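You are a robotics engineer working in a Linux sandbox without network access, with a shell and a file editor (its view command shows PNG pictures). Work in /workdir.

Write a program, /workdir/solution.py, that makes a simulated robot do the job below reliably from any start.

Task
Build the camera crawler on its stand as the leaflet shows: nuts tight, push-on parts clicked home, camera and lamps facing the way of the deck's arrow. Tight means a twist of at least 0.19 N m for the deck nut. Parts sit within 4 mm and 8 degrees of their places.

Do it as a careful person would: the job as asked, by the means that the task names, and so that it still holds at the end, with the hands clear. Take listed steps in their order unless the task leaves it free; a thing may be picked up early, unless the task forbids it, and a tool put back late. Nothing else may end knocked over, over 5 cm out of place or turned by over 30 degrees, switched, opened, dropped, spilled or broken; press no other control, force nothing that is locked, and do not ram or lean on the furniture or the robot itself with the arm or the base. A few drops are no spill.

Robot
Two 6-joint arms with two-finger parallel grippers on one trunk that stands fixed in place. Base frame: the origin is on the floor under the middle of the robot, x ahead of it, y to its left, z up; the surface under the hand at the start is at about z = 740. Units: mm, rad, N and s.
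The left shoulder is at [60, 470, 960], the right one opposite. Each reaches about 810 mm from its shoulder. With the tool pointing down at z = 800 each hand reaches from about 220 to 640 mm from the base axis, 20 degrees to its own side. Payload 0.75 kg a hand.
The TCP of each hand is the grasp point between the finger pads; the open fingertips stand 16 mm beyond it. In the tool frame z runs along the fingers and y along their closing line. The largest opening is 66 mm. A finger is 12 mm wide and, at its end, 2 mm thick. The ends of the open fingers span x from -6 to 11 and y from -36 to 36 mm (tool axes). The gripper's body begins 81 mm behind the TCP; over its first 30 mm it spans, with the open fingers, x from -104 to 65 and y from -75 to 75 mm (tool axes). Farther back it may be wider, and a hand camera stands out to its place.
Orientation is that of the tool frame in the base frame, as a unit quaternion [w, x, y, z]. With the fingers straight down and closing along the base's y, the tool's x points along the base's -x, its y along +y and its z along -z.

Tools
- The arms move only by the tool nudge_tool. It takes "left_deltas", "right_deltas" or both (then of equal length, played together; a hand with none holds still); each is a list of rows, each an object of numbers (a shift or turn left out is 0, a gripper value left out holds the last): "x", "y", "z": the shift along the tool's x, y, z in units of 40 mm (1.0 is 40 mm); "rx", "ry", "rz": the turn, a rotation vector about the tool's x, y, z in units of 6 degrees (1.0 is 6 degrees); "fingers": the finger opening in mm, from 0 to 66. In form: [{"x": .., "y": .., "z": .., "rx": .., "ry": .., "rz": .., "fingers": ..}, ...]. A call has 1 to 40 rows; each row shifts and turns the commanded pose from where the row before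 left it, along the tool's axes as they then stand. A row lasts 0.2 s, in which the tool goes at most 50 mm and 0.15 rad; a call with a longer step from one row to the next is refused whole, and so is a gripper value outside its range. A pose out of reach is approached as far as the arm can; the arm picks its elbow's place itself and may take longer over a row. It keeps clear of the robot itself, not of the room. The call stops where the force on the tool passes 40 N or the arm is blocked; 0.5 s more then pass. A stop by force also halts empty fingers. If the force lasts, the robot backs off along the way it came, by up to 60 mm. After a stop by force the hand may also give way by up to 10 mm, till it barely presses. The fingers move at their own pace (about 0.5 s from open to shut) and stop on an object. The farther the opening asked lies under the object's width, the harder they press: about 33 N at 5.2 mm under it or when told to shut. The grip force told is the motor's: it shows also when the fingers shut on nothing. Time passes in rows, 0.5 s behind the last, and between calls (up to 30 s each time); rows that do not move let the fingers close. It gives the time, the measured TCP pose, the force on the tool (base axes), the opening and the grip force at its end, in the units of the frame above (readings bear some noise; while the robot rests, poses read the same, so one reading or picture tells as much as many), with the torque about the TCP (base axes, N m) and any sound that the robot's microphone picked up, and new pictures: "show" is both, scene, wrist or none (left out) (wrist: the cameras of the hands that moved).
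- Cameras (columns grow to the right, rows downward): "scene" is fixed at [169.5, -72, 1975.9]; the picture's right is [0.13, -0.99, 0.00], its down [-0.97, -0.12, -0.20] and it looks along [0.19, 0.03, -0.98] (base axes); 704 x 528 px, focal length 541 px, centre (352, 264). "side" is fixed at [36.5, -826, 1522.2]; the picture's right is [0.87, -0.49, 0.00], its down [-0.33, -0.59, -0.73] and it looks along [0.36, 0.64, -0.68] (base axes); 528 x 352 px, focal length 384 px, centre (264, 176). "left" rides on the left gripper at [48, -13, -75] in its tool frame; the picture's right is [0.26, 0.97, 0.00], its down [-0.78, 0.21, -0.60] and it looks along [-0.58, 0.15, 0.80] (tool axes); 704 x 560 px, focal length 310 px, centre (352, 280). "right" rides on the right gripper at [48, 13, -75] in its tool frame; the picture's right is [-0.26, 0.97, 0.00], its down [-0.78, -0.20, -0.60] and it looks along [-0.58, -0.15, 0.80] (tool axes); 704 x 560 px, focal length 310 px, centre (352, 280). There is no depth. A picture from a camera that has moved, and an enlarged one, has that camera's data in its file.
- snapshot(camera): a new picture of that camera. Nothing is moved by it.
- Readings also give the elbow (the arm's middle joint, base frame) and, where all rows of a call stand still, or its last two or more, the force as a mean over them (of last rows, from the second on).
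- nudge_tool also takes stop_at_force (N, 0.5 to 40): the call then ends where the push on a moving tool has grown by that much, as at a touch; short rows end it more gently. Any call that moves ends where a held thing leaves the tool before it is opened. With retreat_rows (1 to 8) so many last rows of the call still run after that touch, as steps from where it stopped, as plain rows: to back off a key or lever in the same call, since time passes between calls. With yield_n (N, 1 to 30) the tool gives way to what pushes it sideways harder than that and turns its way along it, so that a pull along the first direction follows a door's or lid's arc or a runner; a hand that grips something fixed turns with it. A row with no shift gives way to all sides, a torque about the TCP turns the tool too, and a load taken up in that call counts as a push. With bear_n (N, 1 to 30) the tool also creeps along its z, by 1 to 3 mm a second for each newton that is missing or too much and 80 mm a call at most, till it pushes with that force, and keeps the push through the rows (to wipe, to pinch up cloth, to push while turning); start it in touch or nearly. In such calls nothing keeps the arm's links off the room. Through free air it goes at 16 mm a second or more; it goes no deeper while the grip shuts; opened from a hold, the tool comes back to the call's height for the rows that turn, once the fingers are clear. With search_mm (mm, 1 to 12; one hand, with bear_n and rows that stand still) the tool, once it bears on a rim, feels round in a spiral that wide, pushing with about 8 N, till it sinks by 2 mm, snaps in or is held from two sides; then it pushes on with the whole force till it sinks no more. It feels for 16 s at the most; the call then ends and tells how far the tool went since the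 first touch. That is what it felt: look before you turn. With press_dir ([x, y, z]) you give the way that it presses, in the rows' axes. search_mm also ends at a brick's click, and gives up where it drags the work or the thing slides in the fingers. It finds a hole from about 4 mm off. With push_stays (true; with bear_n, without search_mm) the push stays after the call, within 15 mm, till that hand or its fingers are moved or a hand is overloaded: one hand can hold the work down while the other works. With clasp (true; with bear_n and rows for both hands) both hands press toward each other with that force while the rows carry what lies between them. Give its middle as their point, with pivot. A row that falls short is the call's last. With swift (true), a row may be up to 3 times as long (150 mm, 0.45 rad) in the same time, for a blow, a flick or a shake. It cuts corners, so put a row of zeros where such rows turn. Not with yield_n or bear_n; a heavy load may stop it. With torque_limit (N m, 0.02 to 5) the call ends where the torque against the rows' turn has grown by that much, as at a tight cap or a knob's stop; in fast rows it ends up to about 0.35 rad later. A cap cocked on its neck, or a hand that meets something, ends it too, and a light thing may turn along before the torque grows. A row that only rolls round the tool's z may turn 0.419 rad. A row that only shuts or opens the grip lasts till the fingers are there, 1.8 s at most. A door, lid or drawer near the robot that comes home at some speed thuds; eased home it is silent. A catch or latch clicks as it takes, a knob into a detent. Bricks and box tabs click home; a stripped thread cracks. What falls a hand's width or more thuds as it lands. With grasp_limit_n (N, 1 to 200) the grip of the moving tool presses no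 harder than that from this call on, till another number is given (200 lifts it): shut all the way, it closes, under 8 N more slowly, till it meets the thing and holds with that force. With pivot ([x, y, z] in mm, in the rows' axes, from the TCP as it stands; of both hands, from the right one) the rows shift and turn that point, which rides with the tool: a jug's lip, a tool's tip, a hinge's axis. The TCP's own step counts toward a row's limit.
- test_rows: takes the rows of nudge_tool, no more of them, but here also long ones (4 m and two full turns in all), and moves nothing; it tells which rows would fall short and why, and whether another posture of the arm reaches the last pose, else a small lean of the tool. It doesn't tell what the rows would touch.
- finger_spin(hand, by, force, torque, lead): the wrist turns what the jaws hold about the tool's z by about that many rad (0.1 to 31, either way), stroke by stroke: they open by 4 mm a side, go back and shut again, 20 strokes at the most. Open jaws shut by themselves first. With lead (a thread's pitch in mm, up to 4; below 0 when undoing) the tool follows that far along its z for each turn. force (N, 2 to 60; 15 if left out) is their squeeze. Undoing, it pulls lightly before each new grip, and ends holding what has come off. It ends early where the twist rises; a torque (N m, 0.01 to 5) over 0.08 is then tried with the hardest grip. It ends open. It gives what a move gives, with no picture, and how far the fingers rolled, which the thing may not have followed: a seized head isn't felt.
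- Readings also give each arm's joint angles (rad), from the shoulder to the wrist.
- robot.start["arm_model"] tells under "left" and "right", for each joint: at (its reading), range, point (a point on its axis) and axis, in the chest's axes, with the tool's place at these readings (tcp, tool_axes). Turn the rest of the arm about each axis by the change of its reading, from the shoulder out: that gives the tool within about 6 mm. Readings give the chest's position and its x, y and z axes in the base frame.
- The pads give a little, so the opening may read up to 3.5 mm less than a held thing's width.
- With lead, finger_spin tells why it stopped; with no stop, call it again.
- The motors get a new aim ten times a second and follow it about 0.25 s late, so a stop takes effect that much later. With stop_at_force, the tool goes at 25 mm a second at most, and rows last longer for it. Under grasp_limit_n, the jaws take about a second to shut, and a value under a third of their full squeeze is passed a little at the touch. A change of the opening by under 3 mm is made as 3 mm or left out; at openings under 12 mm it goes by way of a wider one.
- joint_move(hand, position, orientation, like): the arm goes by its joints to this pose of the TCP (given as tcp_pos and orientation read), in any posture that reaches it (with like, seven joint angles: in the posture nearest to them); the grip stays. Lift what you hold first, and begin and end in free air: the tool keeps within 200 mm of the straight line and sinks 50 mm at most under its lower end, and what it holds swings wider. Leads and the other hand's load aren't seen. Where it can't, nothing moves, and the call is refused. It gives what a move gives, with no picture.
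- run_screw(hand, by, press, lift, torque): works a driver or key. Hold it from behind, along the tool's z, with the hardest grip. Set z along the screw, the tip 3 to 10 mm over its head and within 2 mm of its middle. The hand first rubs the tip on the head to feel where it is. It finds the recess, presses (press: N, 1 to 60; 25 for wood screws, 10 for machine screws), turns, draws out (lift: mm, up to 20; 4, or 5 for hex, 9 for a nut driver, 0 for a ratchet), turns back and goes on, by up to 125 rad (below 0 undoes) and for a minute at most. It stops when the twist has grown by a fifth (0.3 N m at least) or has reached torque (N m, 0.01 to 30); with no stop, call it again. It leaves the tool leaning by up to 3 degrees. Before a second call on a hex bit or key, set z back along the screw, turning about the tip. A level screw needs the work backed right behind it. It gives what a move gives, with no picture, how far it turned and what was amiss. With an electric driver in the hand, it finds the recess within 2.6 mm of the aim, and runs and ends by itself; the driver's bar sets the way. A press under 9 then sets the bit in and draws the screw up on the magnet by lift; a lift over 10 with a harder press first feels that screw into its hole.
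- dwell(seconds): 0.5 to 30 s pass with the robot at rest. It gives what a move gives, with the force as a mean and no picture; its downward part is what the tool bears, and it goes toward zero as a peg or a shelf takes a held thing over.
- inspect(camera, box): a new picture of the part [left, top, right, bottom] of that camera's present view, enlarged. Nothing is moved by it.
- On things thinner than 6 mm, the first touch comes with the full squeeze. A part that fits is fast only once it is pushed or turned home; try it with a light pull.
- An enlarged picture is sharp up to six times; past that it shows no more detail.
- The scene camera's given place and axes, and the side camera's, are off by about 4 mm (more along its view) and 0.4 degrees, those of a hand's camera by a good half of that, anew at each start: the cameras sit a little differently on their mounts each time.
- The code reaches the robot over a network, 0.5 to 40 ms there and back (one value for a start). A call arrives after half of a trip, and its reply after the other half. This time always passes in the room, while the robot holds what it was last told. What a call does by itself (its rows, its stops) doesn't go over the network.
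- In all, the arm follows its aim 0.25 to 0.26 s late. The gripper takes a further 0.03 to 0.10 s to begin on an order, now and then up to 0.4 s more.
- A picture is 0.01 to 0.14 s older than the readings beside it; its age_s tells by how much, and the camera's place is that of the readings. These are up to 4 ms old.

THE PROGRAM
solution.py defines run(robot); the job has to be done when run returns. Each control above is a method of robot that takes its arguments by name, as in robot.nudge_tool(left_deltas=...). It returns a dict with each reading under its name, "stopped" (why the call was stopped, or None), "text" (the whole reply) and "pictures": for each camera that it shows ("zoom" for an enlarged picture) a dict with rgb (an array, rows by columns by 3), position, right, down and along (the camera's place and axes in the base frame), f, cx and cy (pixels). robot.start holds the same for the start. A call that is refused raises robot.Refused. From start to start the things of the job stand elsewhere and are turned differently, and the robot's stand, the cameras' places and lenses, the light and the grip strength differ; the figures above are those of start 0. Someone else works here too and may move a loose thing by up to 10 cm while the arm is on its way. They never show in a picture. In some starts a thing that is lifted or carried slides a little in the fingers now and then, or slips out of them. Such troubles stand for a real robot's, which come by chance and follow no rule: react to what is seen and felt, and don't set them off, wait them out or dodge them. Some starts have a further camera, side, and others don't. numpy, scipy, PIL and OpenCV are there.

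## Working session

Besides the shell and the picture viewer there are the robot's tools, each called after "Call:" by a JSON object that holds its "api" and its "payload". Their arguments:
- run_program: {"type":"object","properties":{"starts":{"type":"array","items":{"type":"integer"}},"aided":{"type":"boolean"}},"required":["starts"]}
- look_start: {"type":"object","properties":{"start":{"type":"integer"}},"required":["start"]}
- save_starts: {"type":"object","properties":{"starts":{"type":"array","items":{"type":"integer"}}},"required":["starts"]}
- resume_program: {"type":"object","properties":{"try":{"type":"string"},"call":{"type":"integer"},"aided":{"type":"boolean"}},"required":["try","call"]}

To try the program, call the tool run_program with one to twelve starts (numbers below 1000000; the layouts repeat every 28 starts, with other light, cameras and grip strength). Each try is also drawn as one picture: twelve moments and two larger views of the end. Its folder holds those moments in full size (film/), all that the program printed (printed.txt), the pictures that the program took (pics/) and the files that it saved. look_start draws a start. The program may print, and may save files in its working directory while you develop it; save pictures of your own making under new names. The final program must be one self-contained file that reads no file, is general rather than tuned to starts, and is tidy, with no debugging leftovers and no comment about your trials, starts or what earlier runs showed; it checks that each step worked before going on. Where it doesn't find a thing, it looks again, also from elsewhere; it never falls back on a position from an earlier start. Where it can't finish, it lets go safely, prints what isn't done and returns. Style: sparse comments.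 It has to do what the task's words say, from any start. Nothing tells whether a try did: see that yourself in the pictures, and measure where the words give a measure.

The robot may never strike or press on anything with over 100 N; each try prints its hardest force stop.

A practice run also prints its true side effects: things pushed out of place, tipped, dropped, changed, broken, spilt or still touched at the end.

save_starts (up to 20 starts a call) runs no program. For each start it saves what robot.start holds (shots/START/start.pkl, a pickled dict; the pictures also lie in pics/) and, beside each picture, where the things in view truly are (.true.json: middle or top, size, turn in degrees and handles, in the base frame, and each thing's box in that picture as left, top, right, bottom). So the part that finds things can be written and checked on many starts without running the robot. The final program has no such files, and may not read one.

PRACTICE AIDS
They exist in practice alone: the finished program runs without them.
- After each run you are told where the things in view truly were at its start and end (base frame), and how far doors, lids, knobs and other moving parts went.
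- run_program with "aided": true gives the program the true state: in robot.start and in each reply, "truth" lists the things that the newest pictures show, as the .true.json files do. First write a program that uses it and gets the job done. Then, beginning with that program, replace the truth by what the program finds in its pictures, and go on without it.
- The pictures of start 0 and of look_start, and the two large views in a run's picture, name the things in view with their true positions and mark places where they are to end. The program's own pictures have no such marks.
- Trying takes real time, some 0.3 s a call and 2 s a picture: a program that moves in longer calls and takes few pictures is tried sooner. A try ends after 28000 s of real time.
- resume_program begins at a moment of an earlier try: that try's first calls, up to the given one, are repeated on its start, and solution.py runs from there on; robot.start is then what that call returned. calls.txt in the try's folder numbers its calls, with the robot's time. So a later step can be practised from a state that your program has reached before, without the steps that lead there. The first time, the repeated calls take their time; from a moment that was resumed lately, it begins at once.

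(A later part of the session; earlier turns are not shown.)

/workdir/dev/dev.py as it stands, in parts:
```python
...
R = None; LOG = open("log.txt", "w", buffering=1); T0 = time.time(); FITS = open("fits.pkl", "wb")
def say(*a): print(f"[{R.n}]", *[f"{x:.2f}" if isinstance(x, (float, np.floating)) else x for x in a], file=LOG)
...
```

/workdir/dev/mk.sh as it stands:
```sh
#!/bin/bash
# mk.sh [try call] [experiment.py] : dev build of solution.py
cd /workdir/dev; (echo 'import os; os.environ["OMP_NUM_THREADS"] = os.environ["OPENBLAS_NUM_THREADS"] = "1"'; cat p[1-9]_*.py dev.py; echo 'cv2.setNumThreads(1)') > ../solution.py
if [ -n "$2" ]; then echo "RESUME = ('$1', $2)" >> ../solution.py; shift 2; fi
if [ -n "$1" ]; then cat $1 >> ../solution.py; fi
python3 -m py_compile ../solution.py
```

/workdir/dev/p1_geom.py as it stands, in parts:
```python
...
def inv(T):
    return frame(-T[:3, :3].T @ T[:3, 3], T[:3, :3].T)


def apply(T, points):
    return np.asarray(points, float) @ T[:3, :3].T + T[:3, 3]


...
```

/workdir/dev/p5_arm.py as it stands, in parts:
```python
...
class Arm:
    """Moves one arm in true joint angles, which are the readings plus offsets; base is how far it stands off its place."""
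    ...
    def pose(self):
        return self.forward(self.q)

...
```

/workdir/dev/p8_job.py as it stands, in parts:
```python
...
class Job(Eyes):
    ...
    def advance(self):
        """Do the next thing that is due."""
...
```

```bash
cd /workdir/dev; cat p4_parts.py
```

```text
# ---------------------------------------------------------------- the kit

BOTH = (-1, 1)
PAD = np.array([3.6, 0.0, 9.0])
TIP = np.array([3.6, 0.0, 16.5])


def pin(x, y, zs, radius, tip):
    return [rod((x, y, zs[0]), (x, y, zs[1] - 1.5), radius, METAL, False), peg(x, y, (zs[1] - 0.9, zs[1]), tip, METAL)]


def bevelled(x, y, z, bevel, paint):
    return hull([(i * (x - b), j * (y - b), k * (z - bevel + b)) for i, j, k in itertools.product(BOTH, repeat=3)
                 for b in (0, bevel)], paint)


def stand_solids():
    solids = [box((-85, 85), (-48, 48), (0, 12), MOSS, 2), box((-55, 55), (-36, 36), (12, 46), MOSS)]
    for i, j in itertools.product(BOTH, BOTH):
        levels = ((46, 55, 28.8), (52.4, 55, 28.8), (56, 53.5, 31))
        solids.append(hull([(i * x, j * y, z) for z, end, face in levels for x in (34, end) for y in (face, 36)], MOSS))
    return solids


def chassis_solids():
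    solids, wall = [box((-35.7, 35.7), (-18.2, 18.2), (0, 14), SLATE)], (0, 26)
    for i in BOTH:
        solids += [box((-35.7, 35.7), (i * 18.2, i * 28), wall, SLATE), box((i * 35.7, i * 56), (-28, 28), wall, SLATE),
                   box((i * 56, i * 60.4), (-49.5, 49.5), wall, SLATE), box((i * 95.6, i * 100), (-49.5, 49.5), wall, SLATE),
                   box((i * 60.4, i * 95.6), (-4.4, 4.4), wall, SLATE), box((i * 100, i * 125), (-26, 26), (0, 10), SLATE),
                   peg(i * 50, 0, (26, 43.8), 7.4, METAL), *pin(i * 50, 0, (43.8, 61.3), 3, 1.9)]
        for j in BOTH:
            side = (j * 45.6, j * 49.5)
            solids += [box((i * 60.4, i * 95.6), (j * 4.4, j * 45.6), (0, 10), SLATE),
                       box((i * 60.4, i * 73.4), side, wall, SLATE), box((i * 82.6, i * 95.6), side, wall, SLATE),
                       box((i * 73.4, i * 82.6), side, (0, 17.2), SLATE), *pin(i * 113, j * 16, (10, 25.5), 2.9, 2)]
    return solids


def deck_solids():
    solids = [box((-100, 100), (-48, 48), (0, 4), ORANGE), *walls(0, 0, (9.4, 9.4), 5.9, (4, 22), ORANGE),
              *walls(-83, 0, (12.4, 20.4), 2.4, (4, 10), ORANGE),
              hull([(x, y, z) for x, y in ((72, 9.4), (72, -9.4), (97.3, 0)) for z in (3, 4.1)], WHITE)]
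    for i in BOTH:
        solids += [peg(i * 50, 0, (3.5, 4.05), 3.7, BLACK), *pin(-86, i * 38, (4, 15.4), 2.4, 1.2),
                   *pin(38, i * 40, (4, 15.1), 2.9, 1.5), *pin(-38, i * 40, (4, 15.1), 2.9, 1.5),
                   hull([(82 + a * h, i * 30 + b * h, z) for h, z in ((3.7, 4), (3.7, 13.7), (2.6, 15))
                         for a in BOTH for b in BOTH], BLACK)]
    return solids


def bar_solids():
    half = [(38, 0, 14)] + [(21 + 17 * np.cos(a), 0, 75 + 17 * np.sin(a)) for a in np.linspace(0, np.pi / 2, 4)]
    path = half + [(-x, y, z) for x, y, z in half[::-1]]
    return [peg(i * 38, 0, (0, 14), 6.9, BLACK) for i in BOTH] + [rod(a, b, 5, METAL, False) for a, b in zip(path, path[1:])]


def rack_solids():
    return [box((-168, 168), (-134.5, 134.5), (0, 9), WOOD), *walls(132, -88, (9.5, 9.5), 9, (9, 24), WOOD),
            *(box((x, x + 40), (-22, 118), (9, 31), WOOD) for x in (30, 120)),
            *(box((x - 3.6, x + 3.6), (-3.6, 3.6), (9, 19), WOOD) for x in (-62, -128)),
            *(peg(x, y, (9, 20), 2, WOOD) for x, y in ((-62, 108.5), (-62, 58.5), *itertools.product((-15.5, 60.5), (-68, -114))))]


def leans(centre, axis, width, cost=0.0, pad=PAD, most=180):
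    """Tool poses that pinch at centre along axis, up to most degrees from above, each with its width and its cost."""
    R = np.c_[np.cross(axis, np.roll(axis, 1)), axis, np.roll(axis, 1)]
    poses = [frame(centre, R) @ turn(EY, degrees) @ turn(EZ, roll) @ shift(*-pad)
             for degrees in range(0, 360, 15) for roll in (0, 180)]
    return [(T, width, cost) for T in poses if angle(T[:3, 2], -EZ) < most + 1]


def spins(step):
    return [turn(EZ, degrees) for degrees in range(0, 360, step)]


class Kind:
    """A kind of thing. It looks the same in its twin poses and can lie with each of its rests pointing up;
    lays are the rests that it may be put down in."""

    def __init__(self, name, solids, count=1, key=None, twins=spins(360), rests=(EZ,), lays=(0,), grips=(), pitch=2.0):
        self.name, self.count, self.key, self.twins = name, count, key, np.array(twins)
        self.shape = Shape(solids, pitch)
        self.rests = [self.resting(unit(up)) for up in rests]
        self.lays = [self.rests[i] for i in lays]
        self.grips, self.widths, self.grip_costs = (np.array([grip[i] for grip in grips]) for i in range(3))

    def resting(self, up):
        T = frame(R=align(up, EZ) if up[2] > -0.999 else rot(EX * np.pi))
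        return shift(*-apply(T, self.shape.middle)[:2], -apply(T, self.shape.skin)[:, 2].min()) @ T

    def twin_near(self, T, guess):
        return min(T @ self.twins, key=lambda S: norm(gap(S, guess) * (1, 1, 1, 50, 50, 50)))


def propped(x, z, degrees):
    return np.array([x, np.tan(degrees * DEG), z])


SIX_WAYS = (EZ, EY, -EY, EX, -EX, -EZ)
LEAFLET = Kind("leaflet", [hull([(x + t, y, z) for x, z in ((0, 3), (149, 260)) for y in (-210, 210) for t in (0, 3)], WHITE)],
               key=WHITE, pitch=6)
RACK = Kind("parts rack", rack_solids(), key=WOOD, pitch=4)
BOARD = Kind("board", [box((-167, 167), (-128, 128), (0, 9), WOOD),
                       *(box((x - 5, x + 5), (-106, -22), (9, 18), WOOD) for x in (-8, 132))], key=WOOD, pitch=4)
STAND = Kind("stand", stand_solids(), key=MOSS, twins=spins(180),
             grips=[g for j in BOTH for z, cost in ((54.4, 0), (56, 0.5))
                    for g in leans((44, j * 32.4, z), EY, 7.2, cost, most=45) + leans((44.5, j * 32.4, z), EX, 21, cost + 1, most=45)])
CHASSIS = Kind("chassis", chassis_solids(), key=SLATE, twins=spins(180), grips=leans((0, 0, 14), EY, 56))
DECK = Kind("deck", deck_solids(), key=ORANGE, grips=leans((0, 0, 15), EY, 30.6) + leans((0, 0, 15), EX, 30.6))
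WHEEL = Kind("wheel unit", [box((-17, 17), (-20, 20), (-13.5, 15.2), METAL), box((-12.2, 12.2), (-16.8, 1.9), (14.6, 15.4), BLACK),
                            rod((0, 29.4, 0), (0, 51.3, 0), 37, BLACK), rod((0, 29.2, 0), (0, 52.2, 0), 22, YELLOW),
                            rod((0, 20, 0), (0, 29.4, 0), 2, METAL)], 4, BLACK,
             rests=(propped(0, 1, 25.6), EZ, propped(1, 0, 22.5), propped(-1, 0, 22.5), propped(0, -1, 23.8), -EY, EY), lays=(0, 2, 3, 5),
             grips=leans((0, 2, 10), EX, 34, most=60) + leans((0, 0, 12.5), EX, 34, 0.4, most=45) + leans((0, -2, 0), EX, 34, 0.3)
             + leans((0, -2, 1), EZ, 29.5, 0.3)
             + [(turn(EY, a) @ T, *rest) for a in range(0, 360, 30) for T, *rest in leans((0, 41, 31), EY, 24, 3, most=15)])
BATTERY = Kind("battery", [bevelled(35, 17.5, 13.5, 1.5, BLUE)], key=BLUE, twins=spins(180),
               rests=(EZ, EY, -EZ, EX), lays=(0, 1, 3),
               grips=leans((0, 0, 8.5), EY, 35, most=60) + leans((0, 0, 0), EY, 35, 0.3) + leans((0, 0, 0), EZ, 27, 0.3)
               + leans((22, 0, 0), EY, 35, 1))
RECEIVER = Kind("receiver", [bevelled(12, 20, 12, 1.4, GREEN)], key=GREEN, twins=spins(180),
                rests=(EZ, EX, -EZ, EY), lays=(0, 1),
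                grips=leans((0, 0, 4), EY, 40, most=75) + leans((0, 0, 2), EX, 24) + leans((0, 0, 0), EY, 40, 0.3))
BUMPER = Kind("bumper", [box((-11, 11), (-45, 45), (0, 20), RED, 1.5), *(peg(0, j * 16, (-0.05, 20.05), 3.6, BLACK) for j in BOTH)],
              2, RED, twins=spins(180) + [shift(z=20) @ turn(axis, 180) for axis in (EX, EY)], rests=(EZ, EX, EY), lays=(0, 1, 2),
              grips=leans((0, 0, 21.5), EX, 22, most=45) + leans((0, 0, 11), EX, 22) + leans((0, 0, 10), EZ, 20)
              + leans((0, 34, 10), EZ, 20, 1) + leans((0, 34, 10), EX, 22, 1))
CAMERA = Kind("mast camera", [box((-9, 9), (-9, 9), (0, 46), BLACK), box((-26, 22), (-20, 20), (46, 82), WHITE, 3.5),
                              rod((22, 0, 64), (34, 0, 64), 13, BLACK)], key=BLACK, rests=SIX_WAYS, lays=(1, 2, 3, 5),
              grips=leans((0, 0, 64), EY, 40) + leans((4, 0, 64), EX, 60, 0.7) + leans((-18, 0, 64), EZ, 36, 1)
              + [g for axis in (EX, EY) for g in leans((0, 0, 32), axis, 18, 1.5) + leans((0, 0, 18), axis, 18, 2.5)])
LAMP = Kind("lamp", [*walls(0, 0, (4.5, 4.5), 4.5, (0, 12), YELLOW), box((-13.7, 13.7), (-11.7, 11.7), (12, 36), YELLOW, 2),
                     rod((13, 0, 24), (14.7, 0, 24), 9, METAL)], 2, YELLOW, rests=SIX_WAYS, lays=(0, 1, 2, 3),
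            grips=leans((0, 0, 24), EY, 24) + leans((0.5, 0, 24), EX, 29) + leans((0, 0, 18), EZ, 36, 1.5))
NUT = Kind("deck nut", [peg(0, 0, (0, 10.5), 9, METAL), peg(0, 0, (10.5, 25), 12.25, METAL), peg(0, 0, (-0.05, 25.05), 3.3, BLACK)],
           2, twins=spins(15), rests=(EZ, EX, -EZ), lays=(0, 1),
           grips=leans((0, 0, 18), EY, 24.6, pad=PAD * EZ) + leans((0, 0, 26), EY, 24.6, 1.5, most=45)
           + leans((0, 0, 23.5), EY, 24.6, 3, PAD + 5 * EZ, 60), pitch=1.5)
ANTENNA = Kind("antenna", [peg(0, 0, (0, 28), 6.5, BLACK), peg(0, 0, (28, 87.3), 3.4, BLACK)], 2, BLACK, twins=spins(15),
               rests=(EZ, EX), grips=leans((0, 0, 20), EY, 13) + leans((0, 0, 20), EY, 13, 3, TIP))
BAR = Kind("roll bar", bar_solids(), 2, BLACK, twins=spins(180), rests=(EZ, EY),
           grips=leans((0, 0, 92), EY, 10, pad=PAD - EZ) + leans((38, 0, 50), EX, 10, 3)
           + leans((38, 0, 9), EX, 13.8, 4, TIP))
FIXTURES = (LEAFLET, RACK, BOARD)
KINDS = (*FIXTURES, STAND, DECK, CHASSIS, BATTERY, RECEIVER, BUMPER, WHEEL, LAMP, CAMERA, BAR, ANTENNA, NUT)
RACK_PLACES = {WHEEL: [shift(x, y, 47) @ turn(EZ, 90) for x in (50, 140) for y in (5.5, 93.5)],
               BAR: [shift(22.5, y, 9) for y in (-68, -114)],
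               ANTENNA: [shift(-62, y, 9) for y in (108.5, 58.5)]}


def tips(centre, opening, *axes):
    """Tool poses with the fingertips, so far apart along one of the axes, on a part's top."""
    return opening, np.array([T for axis in axes for T, *_ in leans(centre, axis, opening, pad=TIP, most=45)])


PRESSES = {CHASSIS: tips((0, 0, 26), 44, EY), WHEEL: tips((0, 2, 15.2), 18, EX, EY), BATTERY: tips((0, 0, 13.5), 20, EX, EY),
           BUMPER: tips((0, 0, 20), 50, EY), DECK: tips((0, 0, 4), 56, EX, EY), NUT: tips((0, 0, 25), 13, EY),
           RECEIVER: tips((0, 0, 12), 12, EX, EY), CAMERA: tips((0, 0, 82), 14, EX, EY), LAMP: tips((0, 0, 36), 5, EX, EY),
           ANTENNA: tips((0, 0, 88.8), 0, EY), BAR: tips((0, 0, 97), 26, EX)}


def mark(normal, level, inside, beside, lookalikes):
    """A label, lens or hole on one face: points in it and beside it, and the poses that only it tells apart."""
    u, v = np.roll(normal, 1), np.roll(normal, 2)
    return Mark(normal, *(np.array([normal * level + a * u + b * v for a, b in p]) for p in (inside, beside)), lookalikes)


def grid(us, vs):
    return list(itertools.product(us, vs))


Mark = namedtuple("Mark", "normal inside beside lookalikes")
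MARKS = {
    WHEEL: mark(EZ, 15.3, grid((-7, 0, 7), (-12, -7, -2)), grid((-8, 0, 8), (7, 11, 15)), [turn(EY, a) for a in (90, 180, 270)]),
    LAMP: mark(EX, 14.5, grid((-4, 0, 4), (20, 24, 28)), grid((-9.3, 9.3), (14.7, 33.3)), spins(90)[1:]),
    BUMPER: mark(EZ, 20, grid((-1, 1), (-17, -15, 15, 17)), grid((-3, 3), (-28, 0, 28)),
                 [shift(z=10) @ turn(EY, 90) @ shift(z=-10)]),
    BATTERY: mark(EZ, 13.5, grid(range(-24, 25, 2), (-1.5, 0, 1.5)), grid(range(-24, 25, 8), (-9, 9)), [turn(EX, 180)]),
    RECEIVER: mark(EZ, 12, grid((-1.5, 0, 1.5), range(-13, 14)), grid((-7.5, 7.5), range(-12, 13, 6)),
                   [turn(EY, a) for a in (90, 180, 270)]),
    NUT: mark(EZ, 25, grid((-1, 1), (-1, 1)), grid((-5, 5), (-5, 5)), []),
}
```

```bash
cd /workdir/dev; cat sh2.py; cat show.py; python3 sh2.py 041 look,held,base 624-644 520 3 1.0; ls ../runs/041_start1016/ ../runs/041_start1016/film | head -40
```

```text
# sh2.py run tags n1,n2-n3 size cols pad
from show import *
a=sys.argv[1:]; ns=set()
for p in a[2].split(','): q=list(map(int,p.split('-'))); ns|=set(range(q[0],q[-1]+1))
size=int(a[3]); ims=[]
for d in fits(a[0]):
    if d['n'] in ns and d['view'].size[0]>8 and (a[1]=='all' or d['tag'] in a[1].split(',')):
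        ims.append(draw(d['view'],d['kind'].shape,d['found'].T,d['others'],pad=int(a[5]) if len(a)>5 else 60,size=size,text=f"{d['n']} {d['tag']} {d['found'].score:.2f} {d['found'].count:.0f}"))
print(len(ims)); save(tile(ims[:36],int(a[4])))
# show.py run [tags] [from] [to] [size] [cols]: overlay of the logged fits
from lib import *
R=None; src=open('/workdir/dev/dev.py').read(); exec(src[src.index('class Un'):src.index('def trace')])
def fits(run):
    f=open(glob.glob(f'/workdir/runs/{run}*/fits.pkl')[0],'rb'); out=[]
    while True:
        try: d=Un(f).load()
        except EOFError: return out
        d['view']=View(cv2.imdecode(d['jpg'],1),d['f'],*d['centre'],d['T']); out.append(d)
if __name__=='__main__':
    a=sys.argv[1:]+[None]*6; tags=(a[1] or 'all').split(','); lo,hi=int(a[2] or 0),int(a[3] or 99999); size=int(a[4] or 330); ims=[]
    for d in fits(a[0]):
        if ('all' in tags or d['tag'] in tags) and lo<=d['n']<=hi and d['view'].size[0]>8:
            ims.append(draw(d['view'],d['kind'].shape,d['found'].T,d['others'],pad=40,size=size,text=f"{d['n']} {d['tag']} {d['found'].score:.2f} {d['found'].count:.0f}"))
    print(len(ims)); save(tile(ims[:40],int(a[5] or 1500//size)))
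../runs/041_start1016/:
calls.txt
film
film.png
fits.pkl
log.txt
pics
printed.txt
solution.py

../runs/041_start1016/film:
00_0s.png
01_61s.png
02_131s.png
03_248s.png
04_346s.png
05_490s.png
06_683s.png
07_942s.png
08_1179s.png
09_1186s.png
10_1191s.png
11_1195s.pngTraceback (most recent call last):
  File "/workdir/dev/sh2.py", line 8, in <module>
    ims.append(draw(d['view'],d['kind'].shape,d['found'].T,d['others'],pad=int(a[5]) if len(a)>5 else 60,size=size,text=f"{d['n']} {d['tag']} {d['found'].score:.2f} {d['found'].count:.0f}"))
                                                                           ~~~^^^^^^
ValueError: invalid literal for int() with base 10: '1.0'
```

View /workdir/runs/041_start1016/film.png

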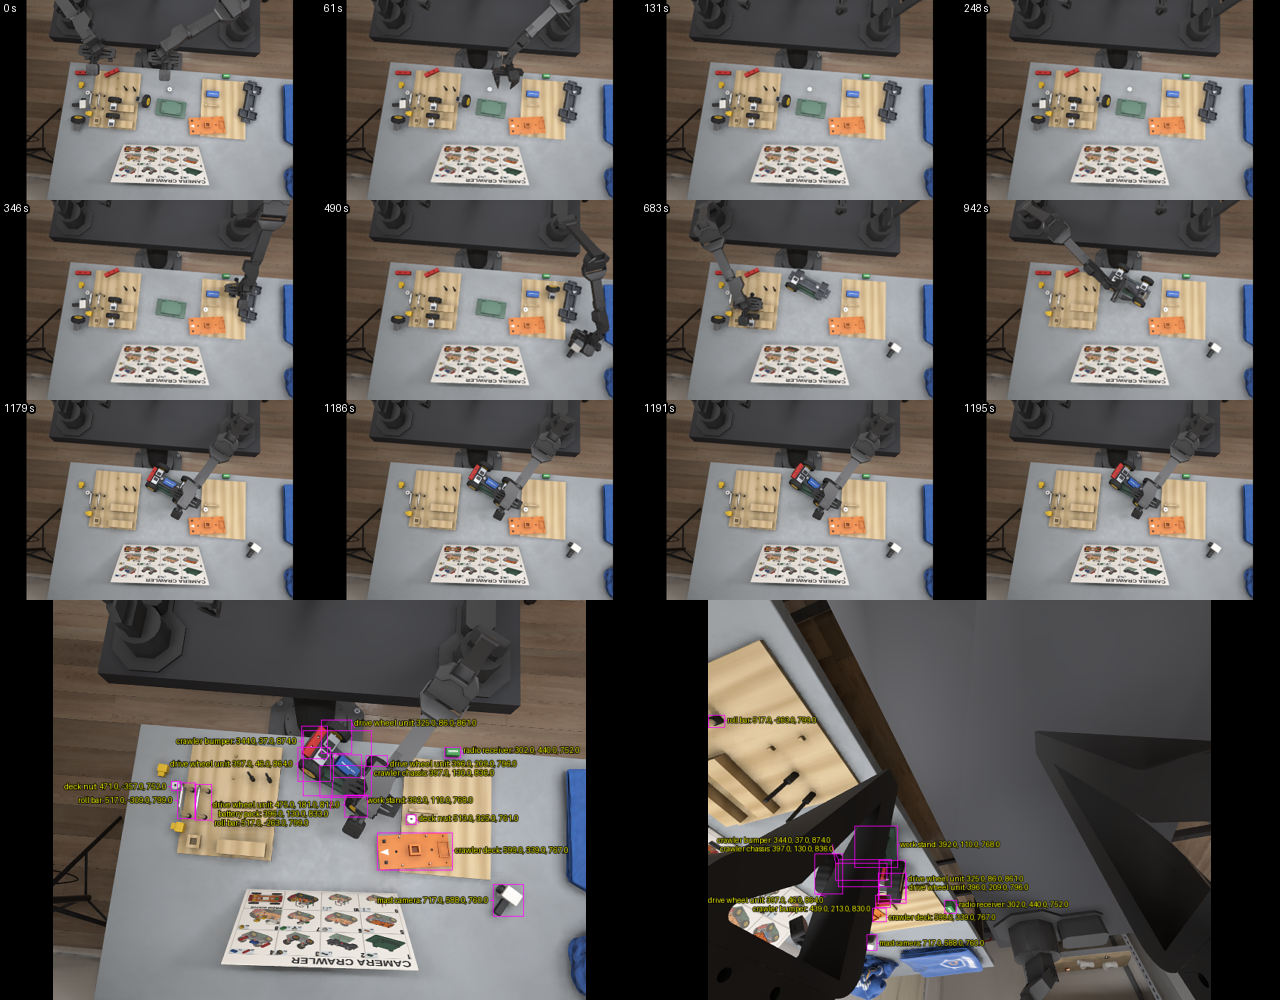

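```bash
cd /workdir/dev; python3 sh2.py 041 look,held,base 624-644 520 3 120
```

```text
6
```

View /workdir/pics/m.png

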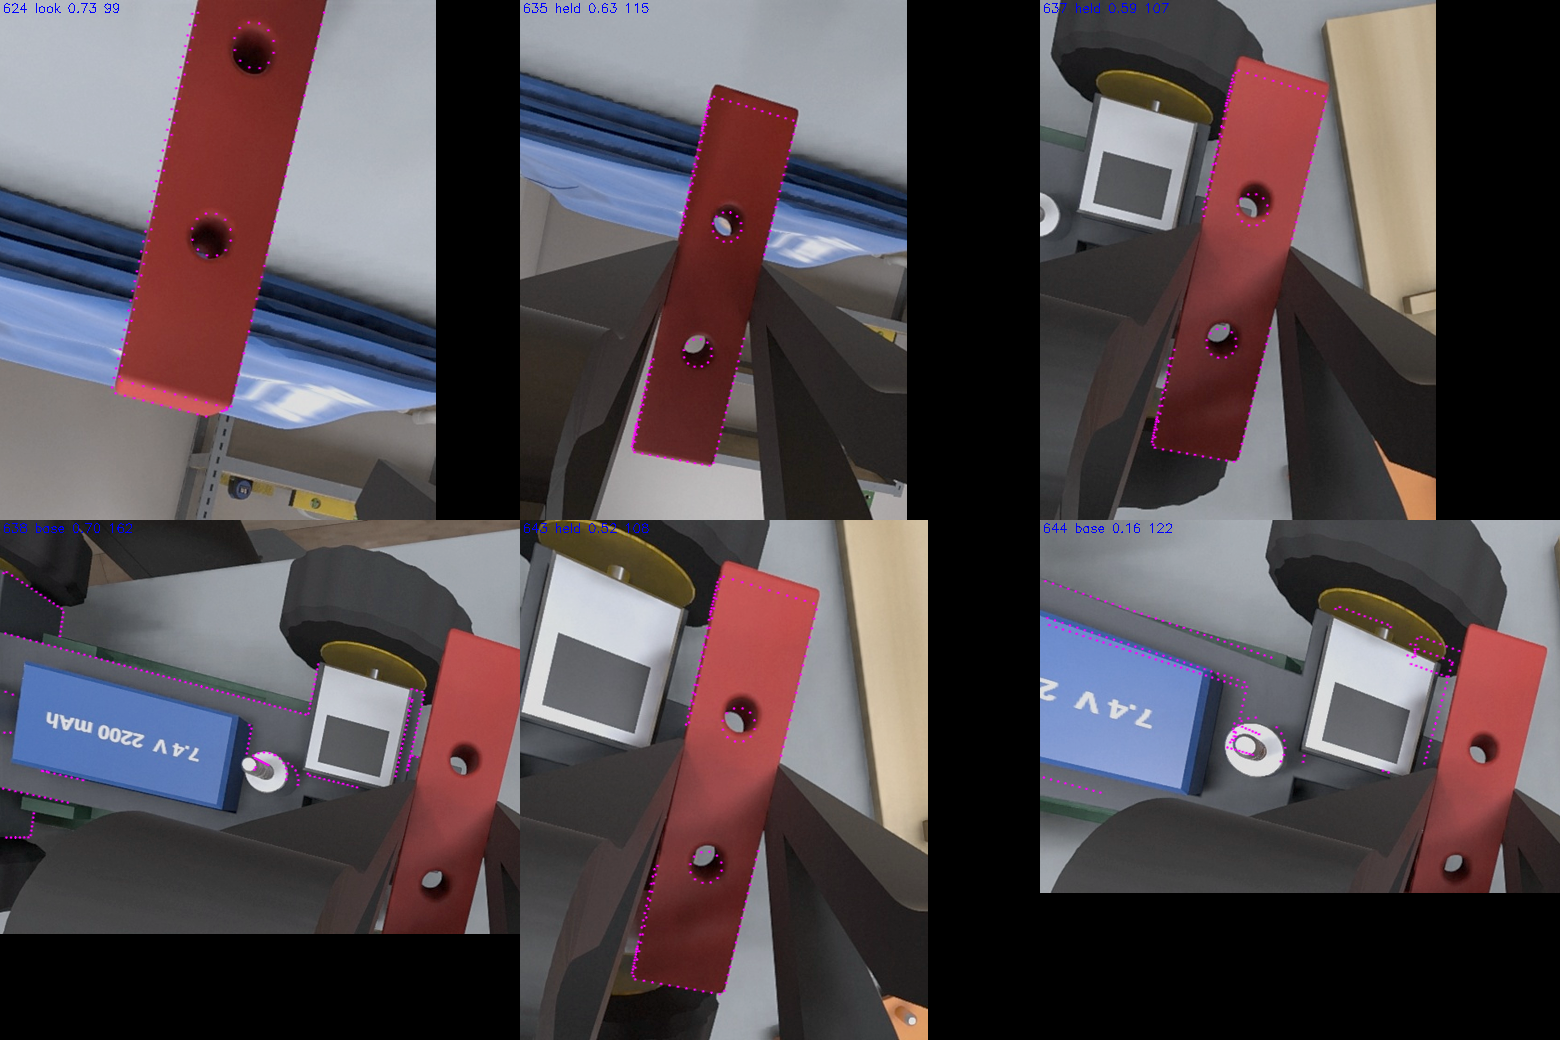

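```bash
cd /workdir/dev; cat > x.py <<'EOF'
VERBOSE=False
def EXPERIMENT(job):
    send=Arm.send
    def s2(self,rows,**o):
        send(self,rows,**o)
        if job.target:
            r=R.r.snapshot(camera="scene"); t=r.get("truth",[]); t=t["things"] if isinstance(t,dict) else t
            t2=R.r.snapshot(camera="left").get("truth",[]); t2=t2["things"] if isinstance(t2,dict) else t2
            C=inv(job.target.base.T)
            say("  believed middle",apply(C@self.pose@self.hold,(0,0,10)).round(1),"tcp",(C@self.pose)[:3,3].round(1),"z",(C@self.pose)[:3,2].round(2),"x",(C@self.pose)[:3,0].round(2))
            seen=set()
            for x in t+t2:
                if any(k in x["name"] for k in ("chassis","wheel","bumper")) and tuple(x["centre"]) not in seen:
                    seen.add(tuple(x["centre"])); say("     ",x["name"],apply(C,np.array(x["centre"])).round(0),{k:v for k,v in x.items() if k in("tilt","turn","turn_deg","size")})
            cv2.imwrite(f"side{R.n}.png",R.r.inspect(camera="scene",box=[270,200,470,350])["pictures"]["zoom"]["rgb"][:,:,::-1])
        if R.n>=640: raise KeyError
    Arm.send=s2
    job.advance()
EOF
./mk.sh 040_start1016 622 x.py; cat dev.py
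```

```text
# ---------------------------------------------------------------- dev harness
import pickle, time, traceback, os, json
np.set_printoptions(precision=2, suppress=True, linewidth=220)
class Counted:
    def __init__(s, robot, n=0): s.truth = None; s.r, s.n, s.start, s.Refused, s.clock = robot, n, robot.start, robot.Refused, 0
    def __getattr__(s, name):
        def call(**kw):
            s.n += 1; r = getattr(s.r, name)(**kw); s.clock = r.get("clock", s.clock); s.truth = r.get("truth") or s.truth
            odd = [l for l in r["text"].split("\n") if l and not l.startswith(("left_", "right_", "chest", "clock", "stops so far", "picture", "Picture", "truth")) and "joints allow" not in l]
            if odd and name not in ("inspect", "snapshot"): say("TEXT", name, " | ".join(odd).replace("(the readings are from after the stop)", "").replace("; the commanded pose is now the measured one", " CMD=MEAS")[:600])
            return r
        return call
R = None; LOG = open("log.txt", "w", buffering=1); T0 = time.time(); FITS = open("fits.pkl", "wb")
def say(*a): print(f"[{R.n}]", *[f"{x:.2f}" if isinstance(x, (float, np.floating)) else x for x in a], file=LOG)
def mmdeg(g): return np.r_[g[:3], g[3:] / DEG].round(1)
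class Pk(pickle.Pickler):
    def persistent_id(s, o):
        if o is R: return ("robot", 0)
        if isinstance(o, Kind): return ("kind", KINDS.index(o))
        if isinstance(o, Shape): return ("shape", [k.shape for k in KINDS].index(o)) if any(k.shape is o for k in KINDS) else ("finger", round(2 * np.abs(o.lo[0][1] + 0.5)) if False else round(2 * (-o.hi[0][1] + 0.5)))
        if isinstance(o, type) and o.__name__ in ("Thing", "Seat", "Arm", "Job", "View", "Fit", "Option"): return ("cls", o.__name__)
class Un(pickle.Unpickler):
    def persistent_load(s, p):
        a, b = p
        return R if a == "robot" else KINDS[b] if a == "kind" else KINDS[b].shape if a == "shape" else finger_shape(b) if a == "finger" else globals()[b]
def trace(what, *a):
    if what == "nudge":
        arm = a[0]; say("  nudge", arm.side[0], a[1], a[2] or "", arm.pose[:3, 3].round(1), "F", arm.force, "w", arm.width, "bias", (arm.bias * 1e3).round(0)) if VERBOSE else None
    elif what == "fit":
        tag, view, thing, found = a[:4]
        say("fit", tag, thing.kind.name, found.score, round(found.count), mmdeg(a[4] if len(a) > 4 else gap(thing.T, found.T)), "at", found.T[:3, 3].round(1), thing.votes.round(1) if len(thing.votes) > 1 else "")
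        Pk(FITS).dump(dict(n=R.n, tag=tag, kind=thing.kind, before=thing.T, found=found, T=view.T, f=view.f, centre=view.centre, others=JOB.around(view, thing if thing is not JOB.station else JOB.stand),
                           jpg=cv2.imencode(".jpg", view.rgb if view.rgb.shape[1] < 800 else view.rgb[:8, :8], [1, 95])[1])); FITS.flush()
    elif what == "checkpoint":
        for t in a[0].loose + a[0].seats: t.relief = None
        with open(f"ck{R.n}.pkl", "wb") as f: Pk(f).dump(a[0])
        say("CHECKPOINT", sum(s.filled for s in a[0].seats), f"clock {R.clock:.1f} real {time.time() - T0:.0f} cpu {time.process_time():.0f}")
    elif what == "survey": say("survey", [(t.kind.name[:4], t.middle.round().tolist()) for t in a[1].loose])
    elif what == "reach": say("  reach", a[0], mmdeg(a[1])) if VERBOSE else None
    elif what == "lower": say("  lower", a[0], mmdeg(a[1]), a[2])
    elif what == "drag": say("  drag", mmdeg(a[0]), *a[1:])
    elif what == "pinch": say("pinch", a[0], a[1], mmdeg(a[2]))
    elif what == "hover": a[0].hover = a[1:3]; trace("checkpoint", a[0])
    elif what == "truth":
        if "truth" in R.start:
            t = R.snapshot(camera="scene").get("truth", [])
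            t = t["things"] if isinstance(t, dict) else t
            say("truth", [(x["name"].split()[-1], *x["centre"][:2], x["yaw"], x["tilt"], x["foot_top_z"]) for x in t if "centre" in x and (norm(np.array(x["centre"])[:2] - a[0].middle[:2]) < 12 and x["name"] in NAME and NAME[x["name"]] is a[0].kind or "chassis" in x["name"] or "stand" in x["name"])], "model", a[0].middle.round(1), round(heading(a[0].T)))
    elif what == "relative":
        if R.truth:
            t = R.truth["things"] if isinstance(R.truth, dict) else R.truth
            near = lambda thing: min([np.array(x["centre"]) - thing.middle for x in t if NAME.get(x["name"]) is thing.kind], key=norm, default=None)
            e1, e2 = near(a[0]), near(a[1].base)
            if e1 is not None and e2 is not None: say("RELERR", a[0].kind.name, (e1 - e2).round(1), "tool", ((e1 - e2) @ next(x for x in JOB.arms if x.load).pose[:3, :3]).round(1), "base", e2.round(1))
    elif what == "trouble": say("TROUBLE", a[0], "@", [x.name for x in traceback.extract_tb(a[0].__traceback__)][1:], "" if isinstance(a[0], Trouble) else traceback.format_exc())
    elif what == "station": say("station", a[0][:2, 3], heading(a[0]), a[1], a[2])
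    else: say(what, *a)
NAME={'work stand':STAND,'crawler chassis':CHASSIS,'crawler deck':DECK,'drive wheel unit':WHEEL,'battery pack':BATTERY,'crawler bumper':BUMPER,'radio receiver':RECEIVER,'mast camera':CAMERA,'deck nut':NUT,'roll bar':BAR}
VERBOSE = False; RESUME = None; EXPERIMENT = None
def run(robot):
    global R, JOB
    global RESUME
    if RESUME and not RESUME[1]:
        cks = [(abs(float(l.split("clock ")[1].split()[0]) - robot.start["clock"]), int(l[1:l.index("]")])) for l in open(f"/workdir/runs/{RESUME[0]}/log.txt") if "CHECKPOINT" in l]
        RESUME = RESUME[0], min(cks)[1]
    R = Counted(robot, RESUME[1] if RESUME else 0)
    try:
        JOB = Un(open(f"/workdir/runs/{RESUME[0]}/ck{RESUME[1]}.pkl", "rb")).load() if RESUME else Job(R)
        if RESUME and RESUME[0] < '035':
            JOB.calibrated = JOB.laid_out = True; JOB.ghosts = []; JOB.shunned = Bench(JOB.arms).shunned
        if RESUME and RESUME[0] < '036':
            JOB.tows = 0
            for a in JOB.arms: a.sag = np.array([0, -0.022, -0.012, 0, 0, 0]) if a.adrift else a.bias
            for t in JOB.loose + JOB.seats:
                if t.kind is LAMP: t.votes = np.array([t.votes[0], 0, t.votes[1], 0])
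        for a in JOB.arms: a.base = getattr(a, 'base', np.eye(4))
        (EXPERIMENT or Job.build)(JOB)
    except Exception:
        say(traceback.format_exc()); print(traceback.format_exc()[-300:])
    if not EXPERIMENT: JOB.stand_down()
    import resource
    print("rss", resource.getrusage(0).ru_maxrss // 1024, "done", sum(s.done for s in JOB.seats), "calls", R.n, f"real {time.time() - T0:.0f} cpu {time.process_time():.0f}", "filled", sum(s.filled for s in JOB.seats))
```

Call:
{"api": "resume_program", "payload": {"try": "040_start1016", "call": 622, "aided": true}}

```text
start 1016: the program ran to its end; ended at 1184 s after 30 calls; force stops 0; side effects: crawler bumper is still touched; picture: runs/042_start1016/film.png
truly, at the start (base frame, mm): work stand middle [521.0, 131.0, 768.0], turned -94.0 degrees; crawler chassis middle [443.0, 580.0, 777.0], turned 170.0 degrees; drive wheel unit middle [492.0, -35.0, 772.0], turned 171.0 degrees; drive wheel unit middle [529.0, -189.0, 787.0], turned -90.0 degrees; drive wheel unit middle [652.0, -384.0, 769.0], turned 174.0 degrees; drive wheel unit middle [619.0, -189.0, 787.0], turned -90.0 degrees; battery pack middle [420.0, 362.0, 762.0], turned -90.0 degrees; crawler bumper middle [338.0, -234.0, 759.0], turned 31.0 degrees; crawler bumper middle [352.0, -406.0, 750.0], turned 3.0 degrees; crawler deck middle [599.0, 339.0, 767.0], turned -82.0 degrees; roll bar middle [517.0, -263.0, 799.0], turned 0.0 degrees; roll bar middle [517.0, -309.0, 799.0], turned 0.0 degrees; radio receiver middle [302.0, 440.0, 752.0], turned -178.0 degrees; mast camera middle [540.0, -395.0, 760.0], turned -170.0 degrees; deck nut middle [471.0, -357.0, 752.0], turned 84.0 degrees; deck nut middle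 [412.0, 114.0, 752.0], turned -55.0 degrees
truly, at the end (base frame, mm): work stand middle [392.0, 110.0, 768.0], turned -114.0 degrees; crawler chassis middle [394.0, 120.0, 829.0], turned 63.0 degrees; drive wheel unit middle [395.0, 33.0, 842.0], turned 62.0 degrees; drive wheel unit middle [323.0, 71.0, 841.0], turned -117.0 degrees; drive wheel unit middle [477.0, 184.0, 816.0], turned 63.0 degrees; drive wheel unit middle [392.0, 205.0, 803.0], turned -117.0 degrees; battery pack middle [394.0, 120.0, 826.0], turned -117.0 degrees; crawler bumper middle [445.0, 222.0, 838.0], turned -114.0 degrees; crawler bumper middle [342.0, 21.0, 846.0], turned -116.0 degrees; crawler deck middle [599.0, 339.0, 767.0], turned -82.0 degrees; roll bar middle [517.0, -263.0, 799.0], turned 0.0 degrees; roll bar middle [517.0, -309.0, 799.0], turned 0.0 degrees; radio receiver middle [302.0, 440.0, 752.0], turned -178.0 degrees; mast camera middle [717.0, 588.0, 760.0], turned -123.0 degrees; deck nut middle [471.0, -357.0, 752.0], turned 84.0 degrees; deck nut middle [513.0, 325.0, 761.0], turned -36.0 degrees
m
    self.follow([self.q + step / 2, self.q + step])
    ~~~~~~~~~~~^^^^^^^^^^^^^^^^^^^^^^^^^^^^^^^^^^^^
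  File "solution.py", line 923, in follow
    self.send(rows)
    ~~~~~~~~~^^^^^^
  File "solution.py", line 2863, in s2
    if R.n>=640: raise KeyError
                 ^^^^^^^^^^^^^^
KeyError

rss 160 done 7 calls 640 real 33 cpu 3 filled 7
```

```bash
cd /workdir/runs/042_start1016; grep -A8 believed log.txt | cut -c1-200; ls *.png; python3 -c "
import cv2,glob,numpy as np
fs=sorted(glob.glob('side*.png')); cv2.imwrite('/workdir/pics/m.png',np.hstack([cv2.imread(f) for f in fs[-3:]]))"
```

```text
[635]   believed middle [115.8  -9.   83.4] tcp [116.2 -16.4 102.1] z [-0.01  0.51 -0.86] x [0.02 0.86 0.51]
[635]       crawler chassis [ 2.  1. 30.] {'size': [250.0, 99.0, 61.0], 'tilt': 0}
[635]       drive wheel unit [-76. -40.  24.] {'size': [76.0, 72.0, 76.0], 'tilt': 0}
[635]       drive wheel unit [-75.  41.  24.] {'size': [76.0, 72.0, 76.0], 'tilt': 0}
[635]       drive wheel unit [ 98. -42.  40.] {'size': [76.0, 72.0, 76.0], 'tilt': 0}
[635]       drive wheel unit [80. 42. 24.] {'size': [76.0, 72.0, 76.0], 'tilt': 0}
[635]       crawler bumper [118.  -8.  85.] {'size': [22.0, 90.0, 20.0], 'tilt': 1}
[635]       crawler bumper [-110.    1.   20.] {'size': [22.0, 90.0, 20.0], 'tilt': 0}
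[635]       crawler bumper [118.  -8.  84.] {'size': [22.0, 90.0, 20.0], 'tilt': 1}
--
[638]   believed middle [112.2   2.1  69.7] tcp [113.3  -5.2  88. ] z [-0.03  0.5  -0.86] x [0.03 0.87 0.5 ]
[638]       crawler chassis [ 2.  0. 30.] {'size': [250.0, 99.0, 61.0], 'tilt': 0}
[638]       drive wheel unit [-76. -41.  24.] {'size': [76.0, 72.0, 76.0], 'tilt': 0}
[638]       drive wheel unit [-76.  40.  24.] {'size': [76.0, 72.0, 76.0], 'tilt': 0}
[638]       drive wheel unit [ 97. -43.  40.] {'size': [76.0, 72.0, 76.0], 'tilt': 0}
[638]       drive wheel unit [79. 42. 24.] {'size': [76.0, 72.0, 76.0], 'tilt': 0}
[638]       crawler bumper [115.   3.  70.] {'size': [22.0, 90.0, 20.0], 'tilt': 3}
[638]       crawler bumper [-111.    0.   20.] {'size': [22.0, 90.0, 20.0], 'tilt': 0}
[639]   believed middle [122.4  -0.9  54.3] tcp [123.4  -7.9  72.8] z [-0.03  0.49 -0.87] x [0.01 0.87 0.49]
[639]       crawler chassis [10.  2. 41.] {'size': [250.0, 99.0, 61.0], 'tilt': 11}
[639]       drive wheel unit [-70. -36.  50.] {'size': [76.0, 72.0, 76.0], 'tilt': 11}
[639]       drive wheel unit [-66.  46.  49.] {'size': [76.0, 72.0, 76.0], 'tilt': 11}
[639]       drive wheel unit [103. -44.  32.] {'size': [76.0, 72.0, 76.0], 'tilt': 12}
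[639]       drive wheel unit [87. 41. 18.] {'size': [76.0, 72.0, 76.0], 'tilt': 11}
[639]       crawler bumper [124.   1.  55.] {'size': [22.0, 90.0, 20.0], 'tilt': 2}
[639]       crawler bumper [-103.    6.   53.] {'size': [22.0, 90.0, 20.0], 'tilt': 11}
[640]   believed middle [123.6  -1.3  51.9] tcp [124.6  -8.3  70.4] z [-0.03  0.49 -0.87] x [0.01 0.87 0.49]
[640]       crawler chassis [11.  3. 43.] {'size': [250.0, 99.0, 61.0], 'tilt': 14}
[640]       drive wheel unit [-67. -35.  56.] {'size': [76.0, 72.0, 76.0], 'tilt': 14}
[640]       drive wheel unit [-63.  46.  55.] {'size': [76.0, 72.0, 76.0], 'tilt': 14}
[640]       drive wheel unit [105. -45.  30.] {'size': [76.0, 72.0, 76.0], 'tilt': 14}
[640]       drive wheel unit [88. 41. 17.] {'size': [76.0, 72.0, 76.0], 'tilt': 14}
[640]       crawler bumper [125.   0.  52.] {'size': [22.0, 90.0, 20.0], 'tilt': 2}
[640]       crawler bumper [-100.    8.   60.] {'size': [22.0, 90.0, 20.0], 'tilt': 14}
[640] Traceback (most recent call last):
film.png
side635.png
side638.png
side639.png
side640.png
```

View /workdir/pics/m.png

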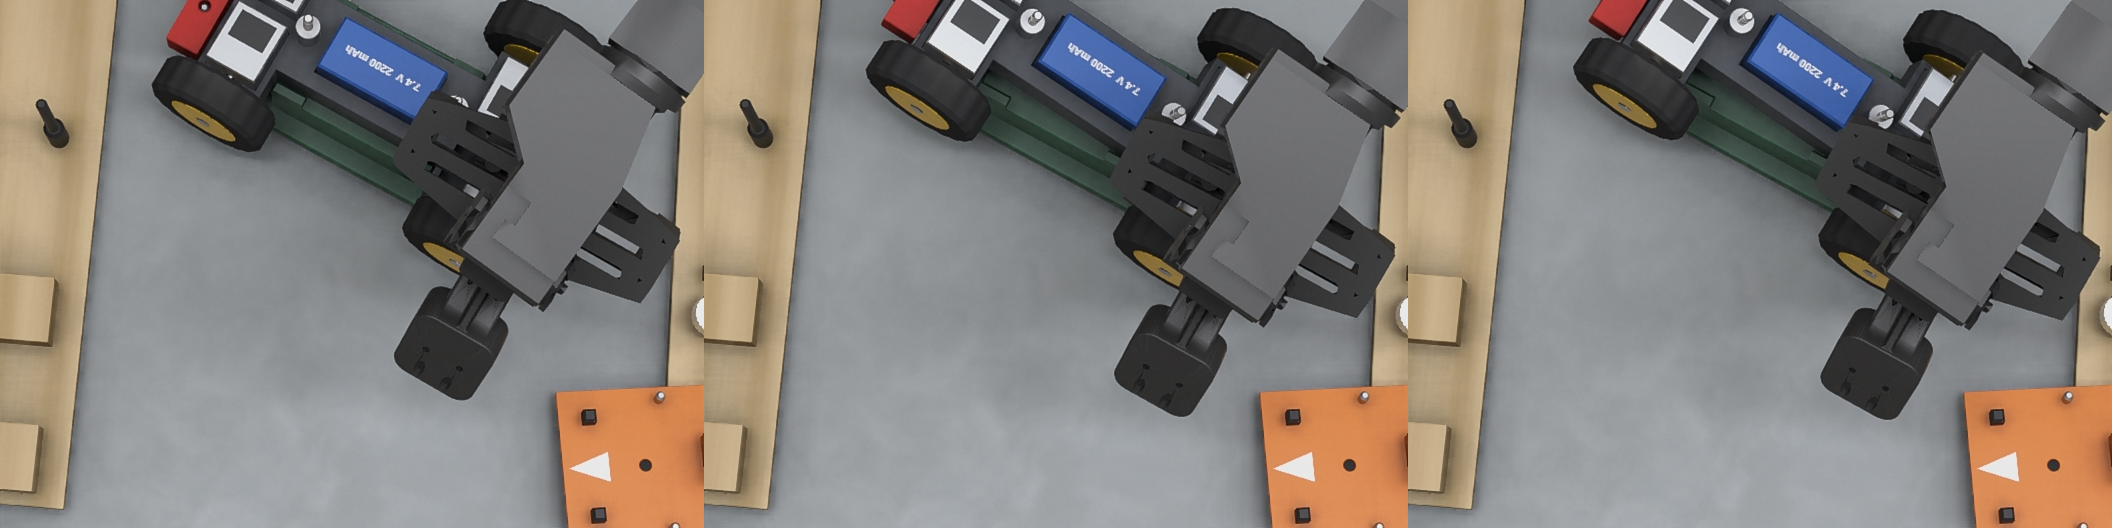

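```bash
cd /workdir/runs/040_start1016; grep -nE "seated|truth|TROUBLE|hover |seen|pat|felt" log.txt | awk -F'[][]' '$2<640' | cut -c1-250 | tail -48
```

```text
191:[147] TROUBLE the wheel unit is held the wrong way round @ ['advance', 'place_stand', 'lay_out', 'put_aside', 'take', 'check_hold'] 
260:[275] say hover chassis [-0.3  1.  13.4 -0.6 -0.2 -0.2] F [ 0.8 -0.8 -4.2] w 55.60 t 581
264:[278] say seen chassis [-0.2 -0.3  0.7  0.   0.  -0.1] F [ 2.7 -3.1 -2.7] w 55.60 t 584
267:[285] fit seated chassis 0.82 777 [ 0.2 -0.3 -0.6  0.1  0.3 -0. ] at [392.6 106.8 785.5] 
268:[286] truth [('stand', 392.0, 110.0, -114.0, 0, [740.0, 796.0]), ('chassis', 392.0, 109.0, 66.0, 0, [786.0, 847.0])] model [392.3 107.2 816.7] 65
279:[310] say hover wheel unit [ 0.1  0.4 20.2  0.3  0.1  0. ] F [-2.9  3.9 -2.1] w 33.50 t 632
283:[313] say felt wheel unit [-0.6  0.1  0.3 -1.1 -1.3  0.2] F [ 5.2 -6.7  4.2] w 33.50 t 648
285:[314] say seen wheel unit [-0.1  0.1  1.1 -0.7 -1.3  0.2] F [ 5.2 -6.7  4.2] w 33.50 t 648
289:[322] fit seated wheel unit 0.57 215 [ 1.  -0.1 -1.2 -0.6 -0.3 -0.8] at [383.3  25.3 808.2] [0. 0. 0. 0.]
290:[323] truth [('stand', 392.0, 110.0, -114.0, 0, [740.0, 796.0]), ('chassis', 392.0, 109.0, 66.0, 0, [786.0, 847.0]), ('unit', 397.0, 21.0, 66.0, 0, [772.0, 848.0])] model [397.   18.7 809.3] -114
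301:[351] say hover wheel unit [-0.2 -1.6 19.1 -0.5 -0.1 -0. ] F [ -7.3 -13.2  -2.2] w 33.70 t 706
305:[354] say felt wheel unit [ 0.7 -0.1 -0.4  2.3 -0.7  0.3] F [4.2 7.6 2.9] w 33.70 t 716
307:[355] say seen wheel unit [ 0.7 -0.2 -0.5  2.1 -0.1  0.4] F [4.2 7.6 2.9] w 33.70 t 716
311:[363] fit seated wheel unit 0.54 213 [ 0.3  1.2 -1.2  0.9  0.1  0.6] at [337.2  47.1 808.5] [0. 0. 0. 0.]
312:[364] truth [('stand', 392.0, 110.0, -114.0, 0, [740.0, 796.0]), ('chassis', 392.0, 110.0, 66.0, 0, [786.0, 847.0]), ('unit', 324.0, 55.0, -113.0, 0, [772.0, 848.0])] model [322.3  52.4 809.7] 66
332:[418] say hover wheel unit [ 0.1 -0.8 18.2 -0.   0.   0.1] F [-2.7 -5.6 -1. ] w 23.40 t 816
336:[421] say felt wheel unit [ 1.5  3.  13.2  4.  -1.9 -0.9] F [3.1 8.5 0.5] w 23.20 t 831
338:[422] say seen wheel unit [ 2.9  5.8 15.2  9.1 -4.6 -0.5] F [3.1 8.5 0.5] w 23.20 t 831
346:[434] say hover wheel unit [-0.1  0.  19.8  0.1  0.5  0.1] F [ 7.4 15.1 -2.9] w 23.20 t 844
350:[437] say felt wheel unit [-0.4  3.   3.5  0.9 -5.7  0.7] F [1.7 4.8 0.7] w 23.40 t 864
352:[438] say seen wheel unit [-1.4  0.3  3.3 -3.1 -4.4  0.1] F [1.7 4.8 0.7] w 23.40 t 864
356:[446] fit seated wheel unit 0.50 206 [ 0.1  1.1  1.3 -0.6 -1.8  0.4] at [401.8 190.5 811.5] [0. 0. 0. 0.]
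357:[447] truth [('stand', 392.0, 110.0, -114.0, 0, [740.0, 796.0]), ('chassis', 392.0, 110.0, 65.0, 0, [786.0, 847.0]), ('unit', 387.0, 199.0, -115.0, 6, [769.0, 853.0])] model [387.2 196.3 810.1] 65
370:[477] say hover wheel unit [-0.2  0.2 20.8 -0.3 -0.5 -0.2] F [-3.  -4.5 -1.4] w 25.60 t 934
376:[482] say seen wheel unit [ 6.   3.6 11.1  5.5 -3.4 -0.8] F [ 0.3 -0.9  1.7] w 24.50 t 940
383:[496] say hover wheel unit [ 0.8  0.3 20.  -0.  -0.1 -0.4] F [ 2.8  0.8 -1.3] w 24.10 t 961
387:[499] say seen wheel unit [ 0.2  1.3  8.4  0.1 -0.8  0.1] F [-1.  -1.3  1.2] w 23.90 t 964
390:[506] fit seated wheel unit 0.21 222 [ 1.4  0.5  1.2 -0.  -0.2 -0.2] at [448.5 168.7 811.6] [0. 0. 0. 0.]
392:[509] fit seated wheel unit 0.19 209 [ 0.6 -0.6 -0.8 -0.5  0.7  0.4] at [447.5 166.7 809.2] [0. 0. 0. 0.]
394:[513] fit seated wheel unit 0.34 238 [ 2.5 -1.1 -1.5  1.2 -1.2  1. ] at [450.4 166.7 807.8] [0. 0. 0. 0.]
395:[514] truth [('stand', 392.0, 110.0, -114.0, 0, [740.0, 796.0]), ('chassis', 392.0, 110.0, 65.0, 0, [786.0, 847.0])] model [462.5 160.9 809.3] -115
406:[538] say hover battery [-0.9  0.6 14.3  0.3  0.2  0.1] F [ 2.2 -2.  -1.3] w 34.40 t 1023
411:[542] say seen battery [-0.5  0.6  0.6  0.   0.   0.2] F [-2.2  2.8 -1.4] w 34.40 t 1027
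414:[549] fit seated battery 0.86 174 [-0.1  0.6  0.3 -0.2 -0.1  0. ] at [392.  108.4 813.3] [0. 0.]
415:[550] truth [('stand', 392.0, 110.0, -114.0, 0, [740.0, 796.0]), ('chassis', 392.0, 110.0, 65.0, 0, [786.0, 847.0]), ('pack', 392.0, 111.0, -115.0, 0, [800.0, 827.0])] model [392.1 107.8 813. ] 65
426:[573] say hover bumper [-0.2 -0.1 17.8 -0.5 -0.1 -0. ] F [-2.2 -4.4 -2.1] w 20.00 t 1076
436:[587] say seen bumper [ 0.7 -1.1 11.8 -0.5 -0.6 -0.3] F [-2.6 -4.6 -2.8] w 20.00 t 1093
439:[594] fit seated bumper 0.65 150 [-0.4 -0.7  1.3 -0.4  0.5  1.1] at [343.1   4.7 797. ] [0. 0.]
440:[595] truth [('stand', 392.0, 110.0, -114.0, 0, [740.0, 796.0]), ('chassis', 392.0, 110.0, 65.0, 0, [786.0, 847.0]), ('bumper', 344.0, 8.0, -114.0, 0, [796.0, 816.0])] model [343.5   5.4 805.6] 65
```

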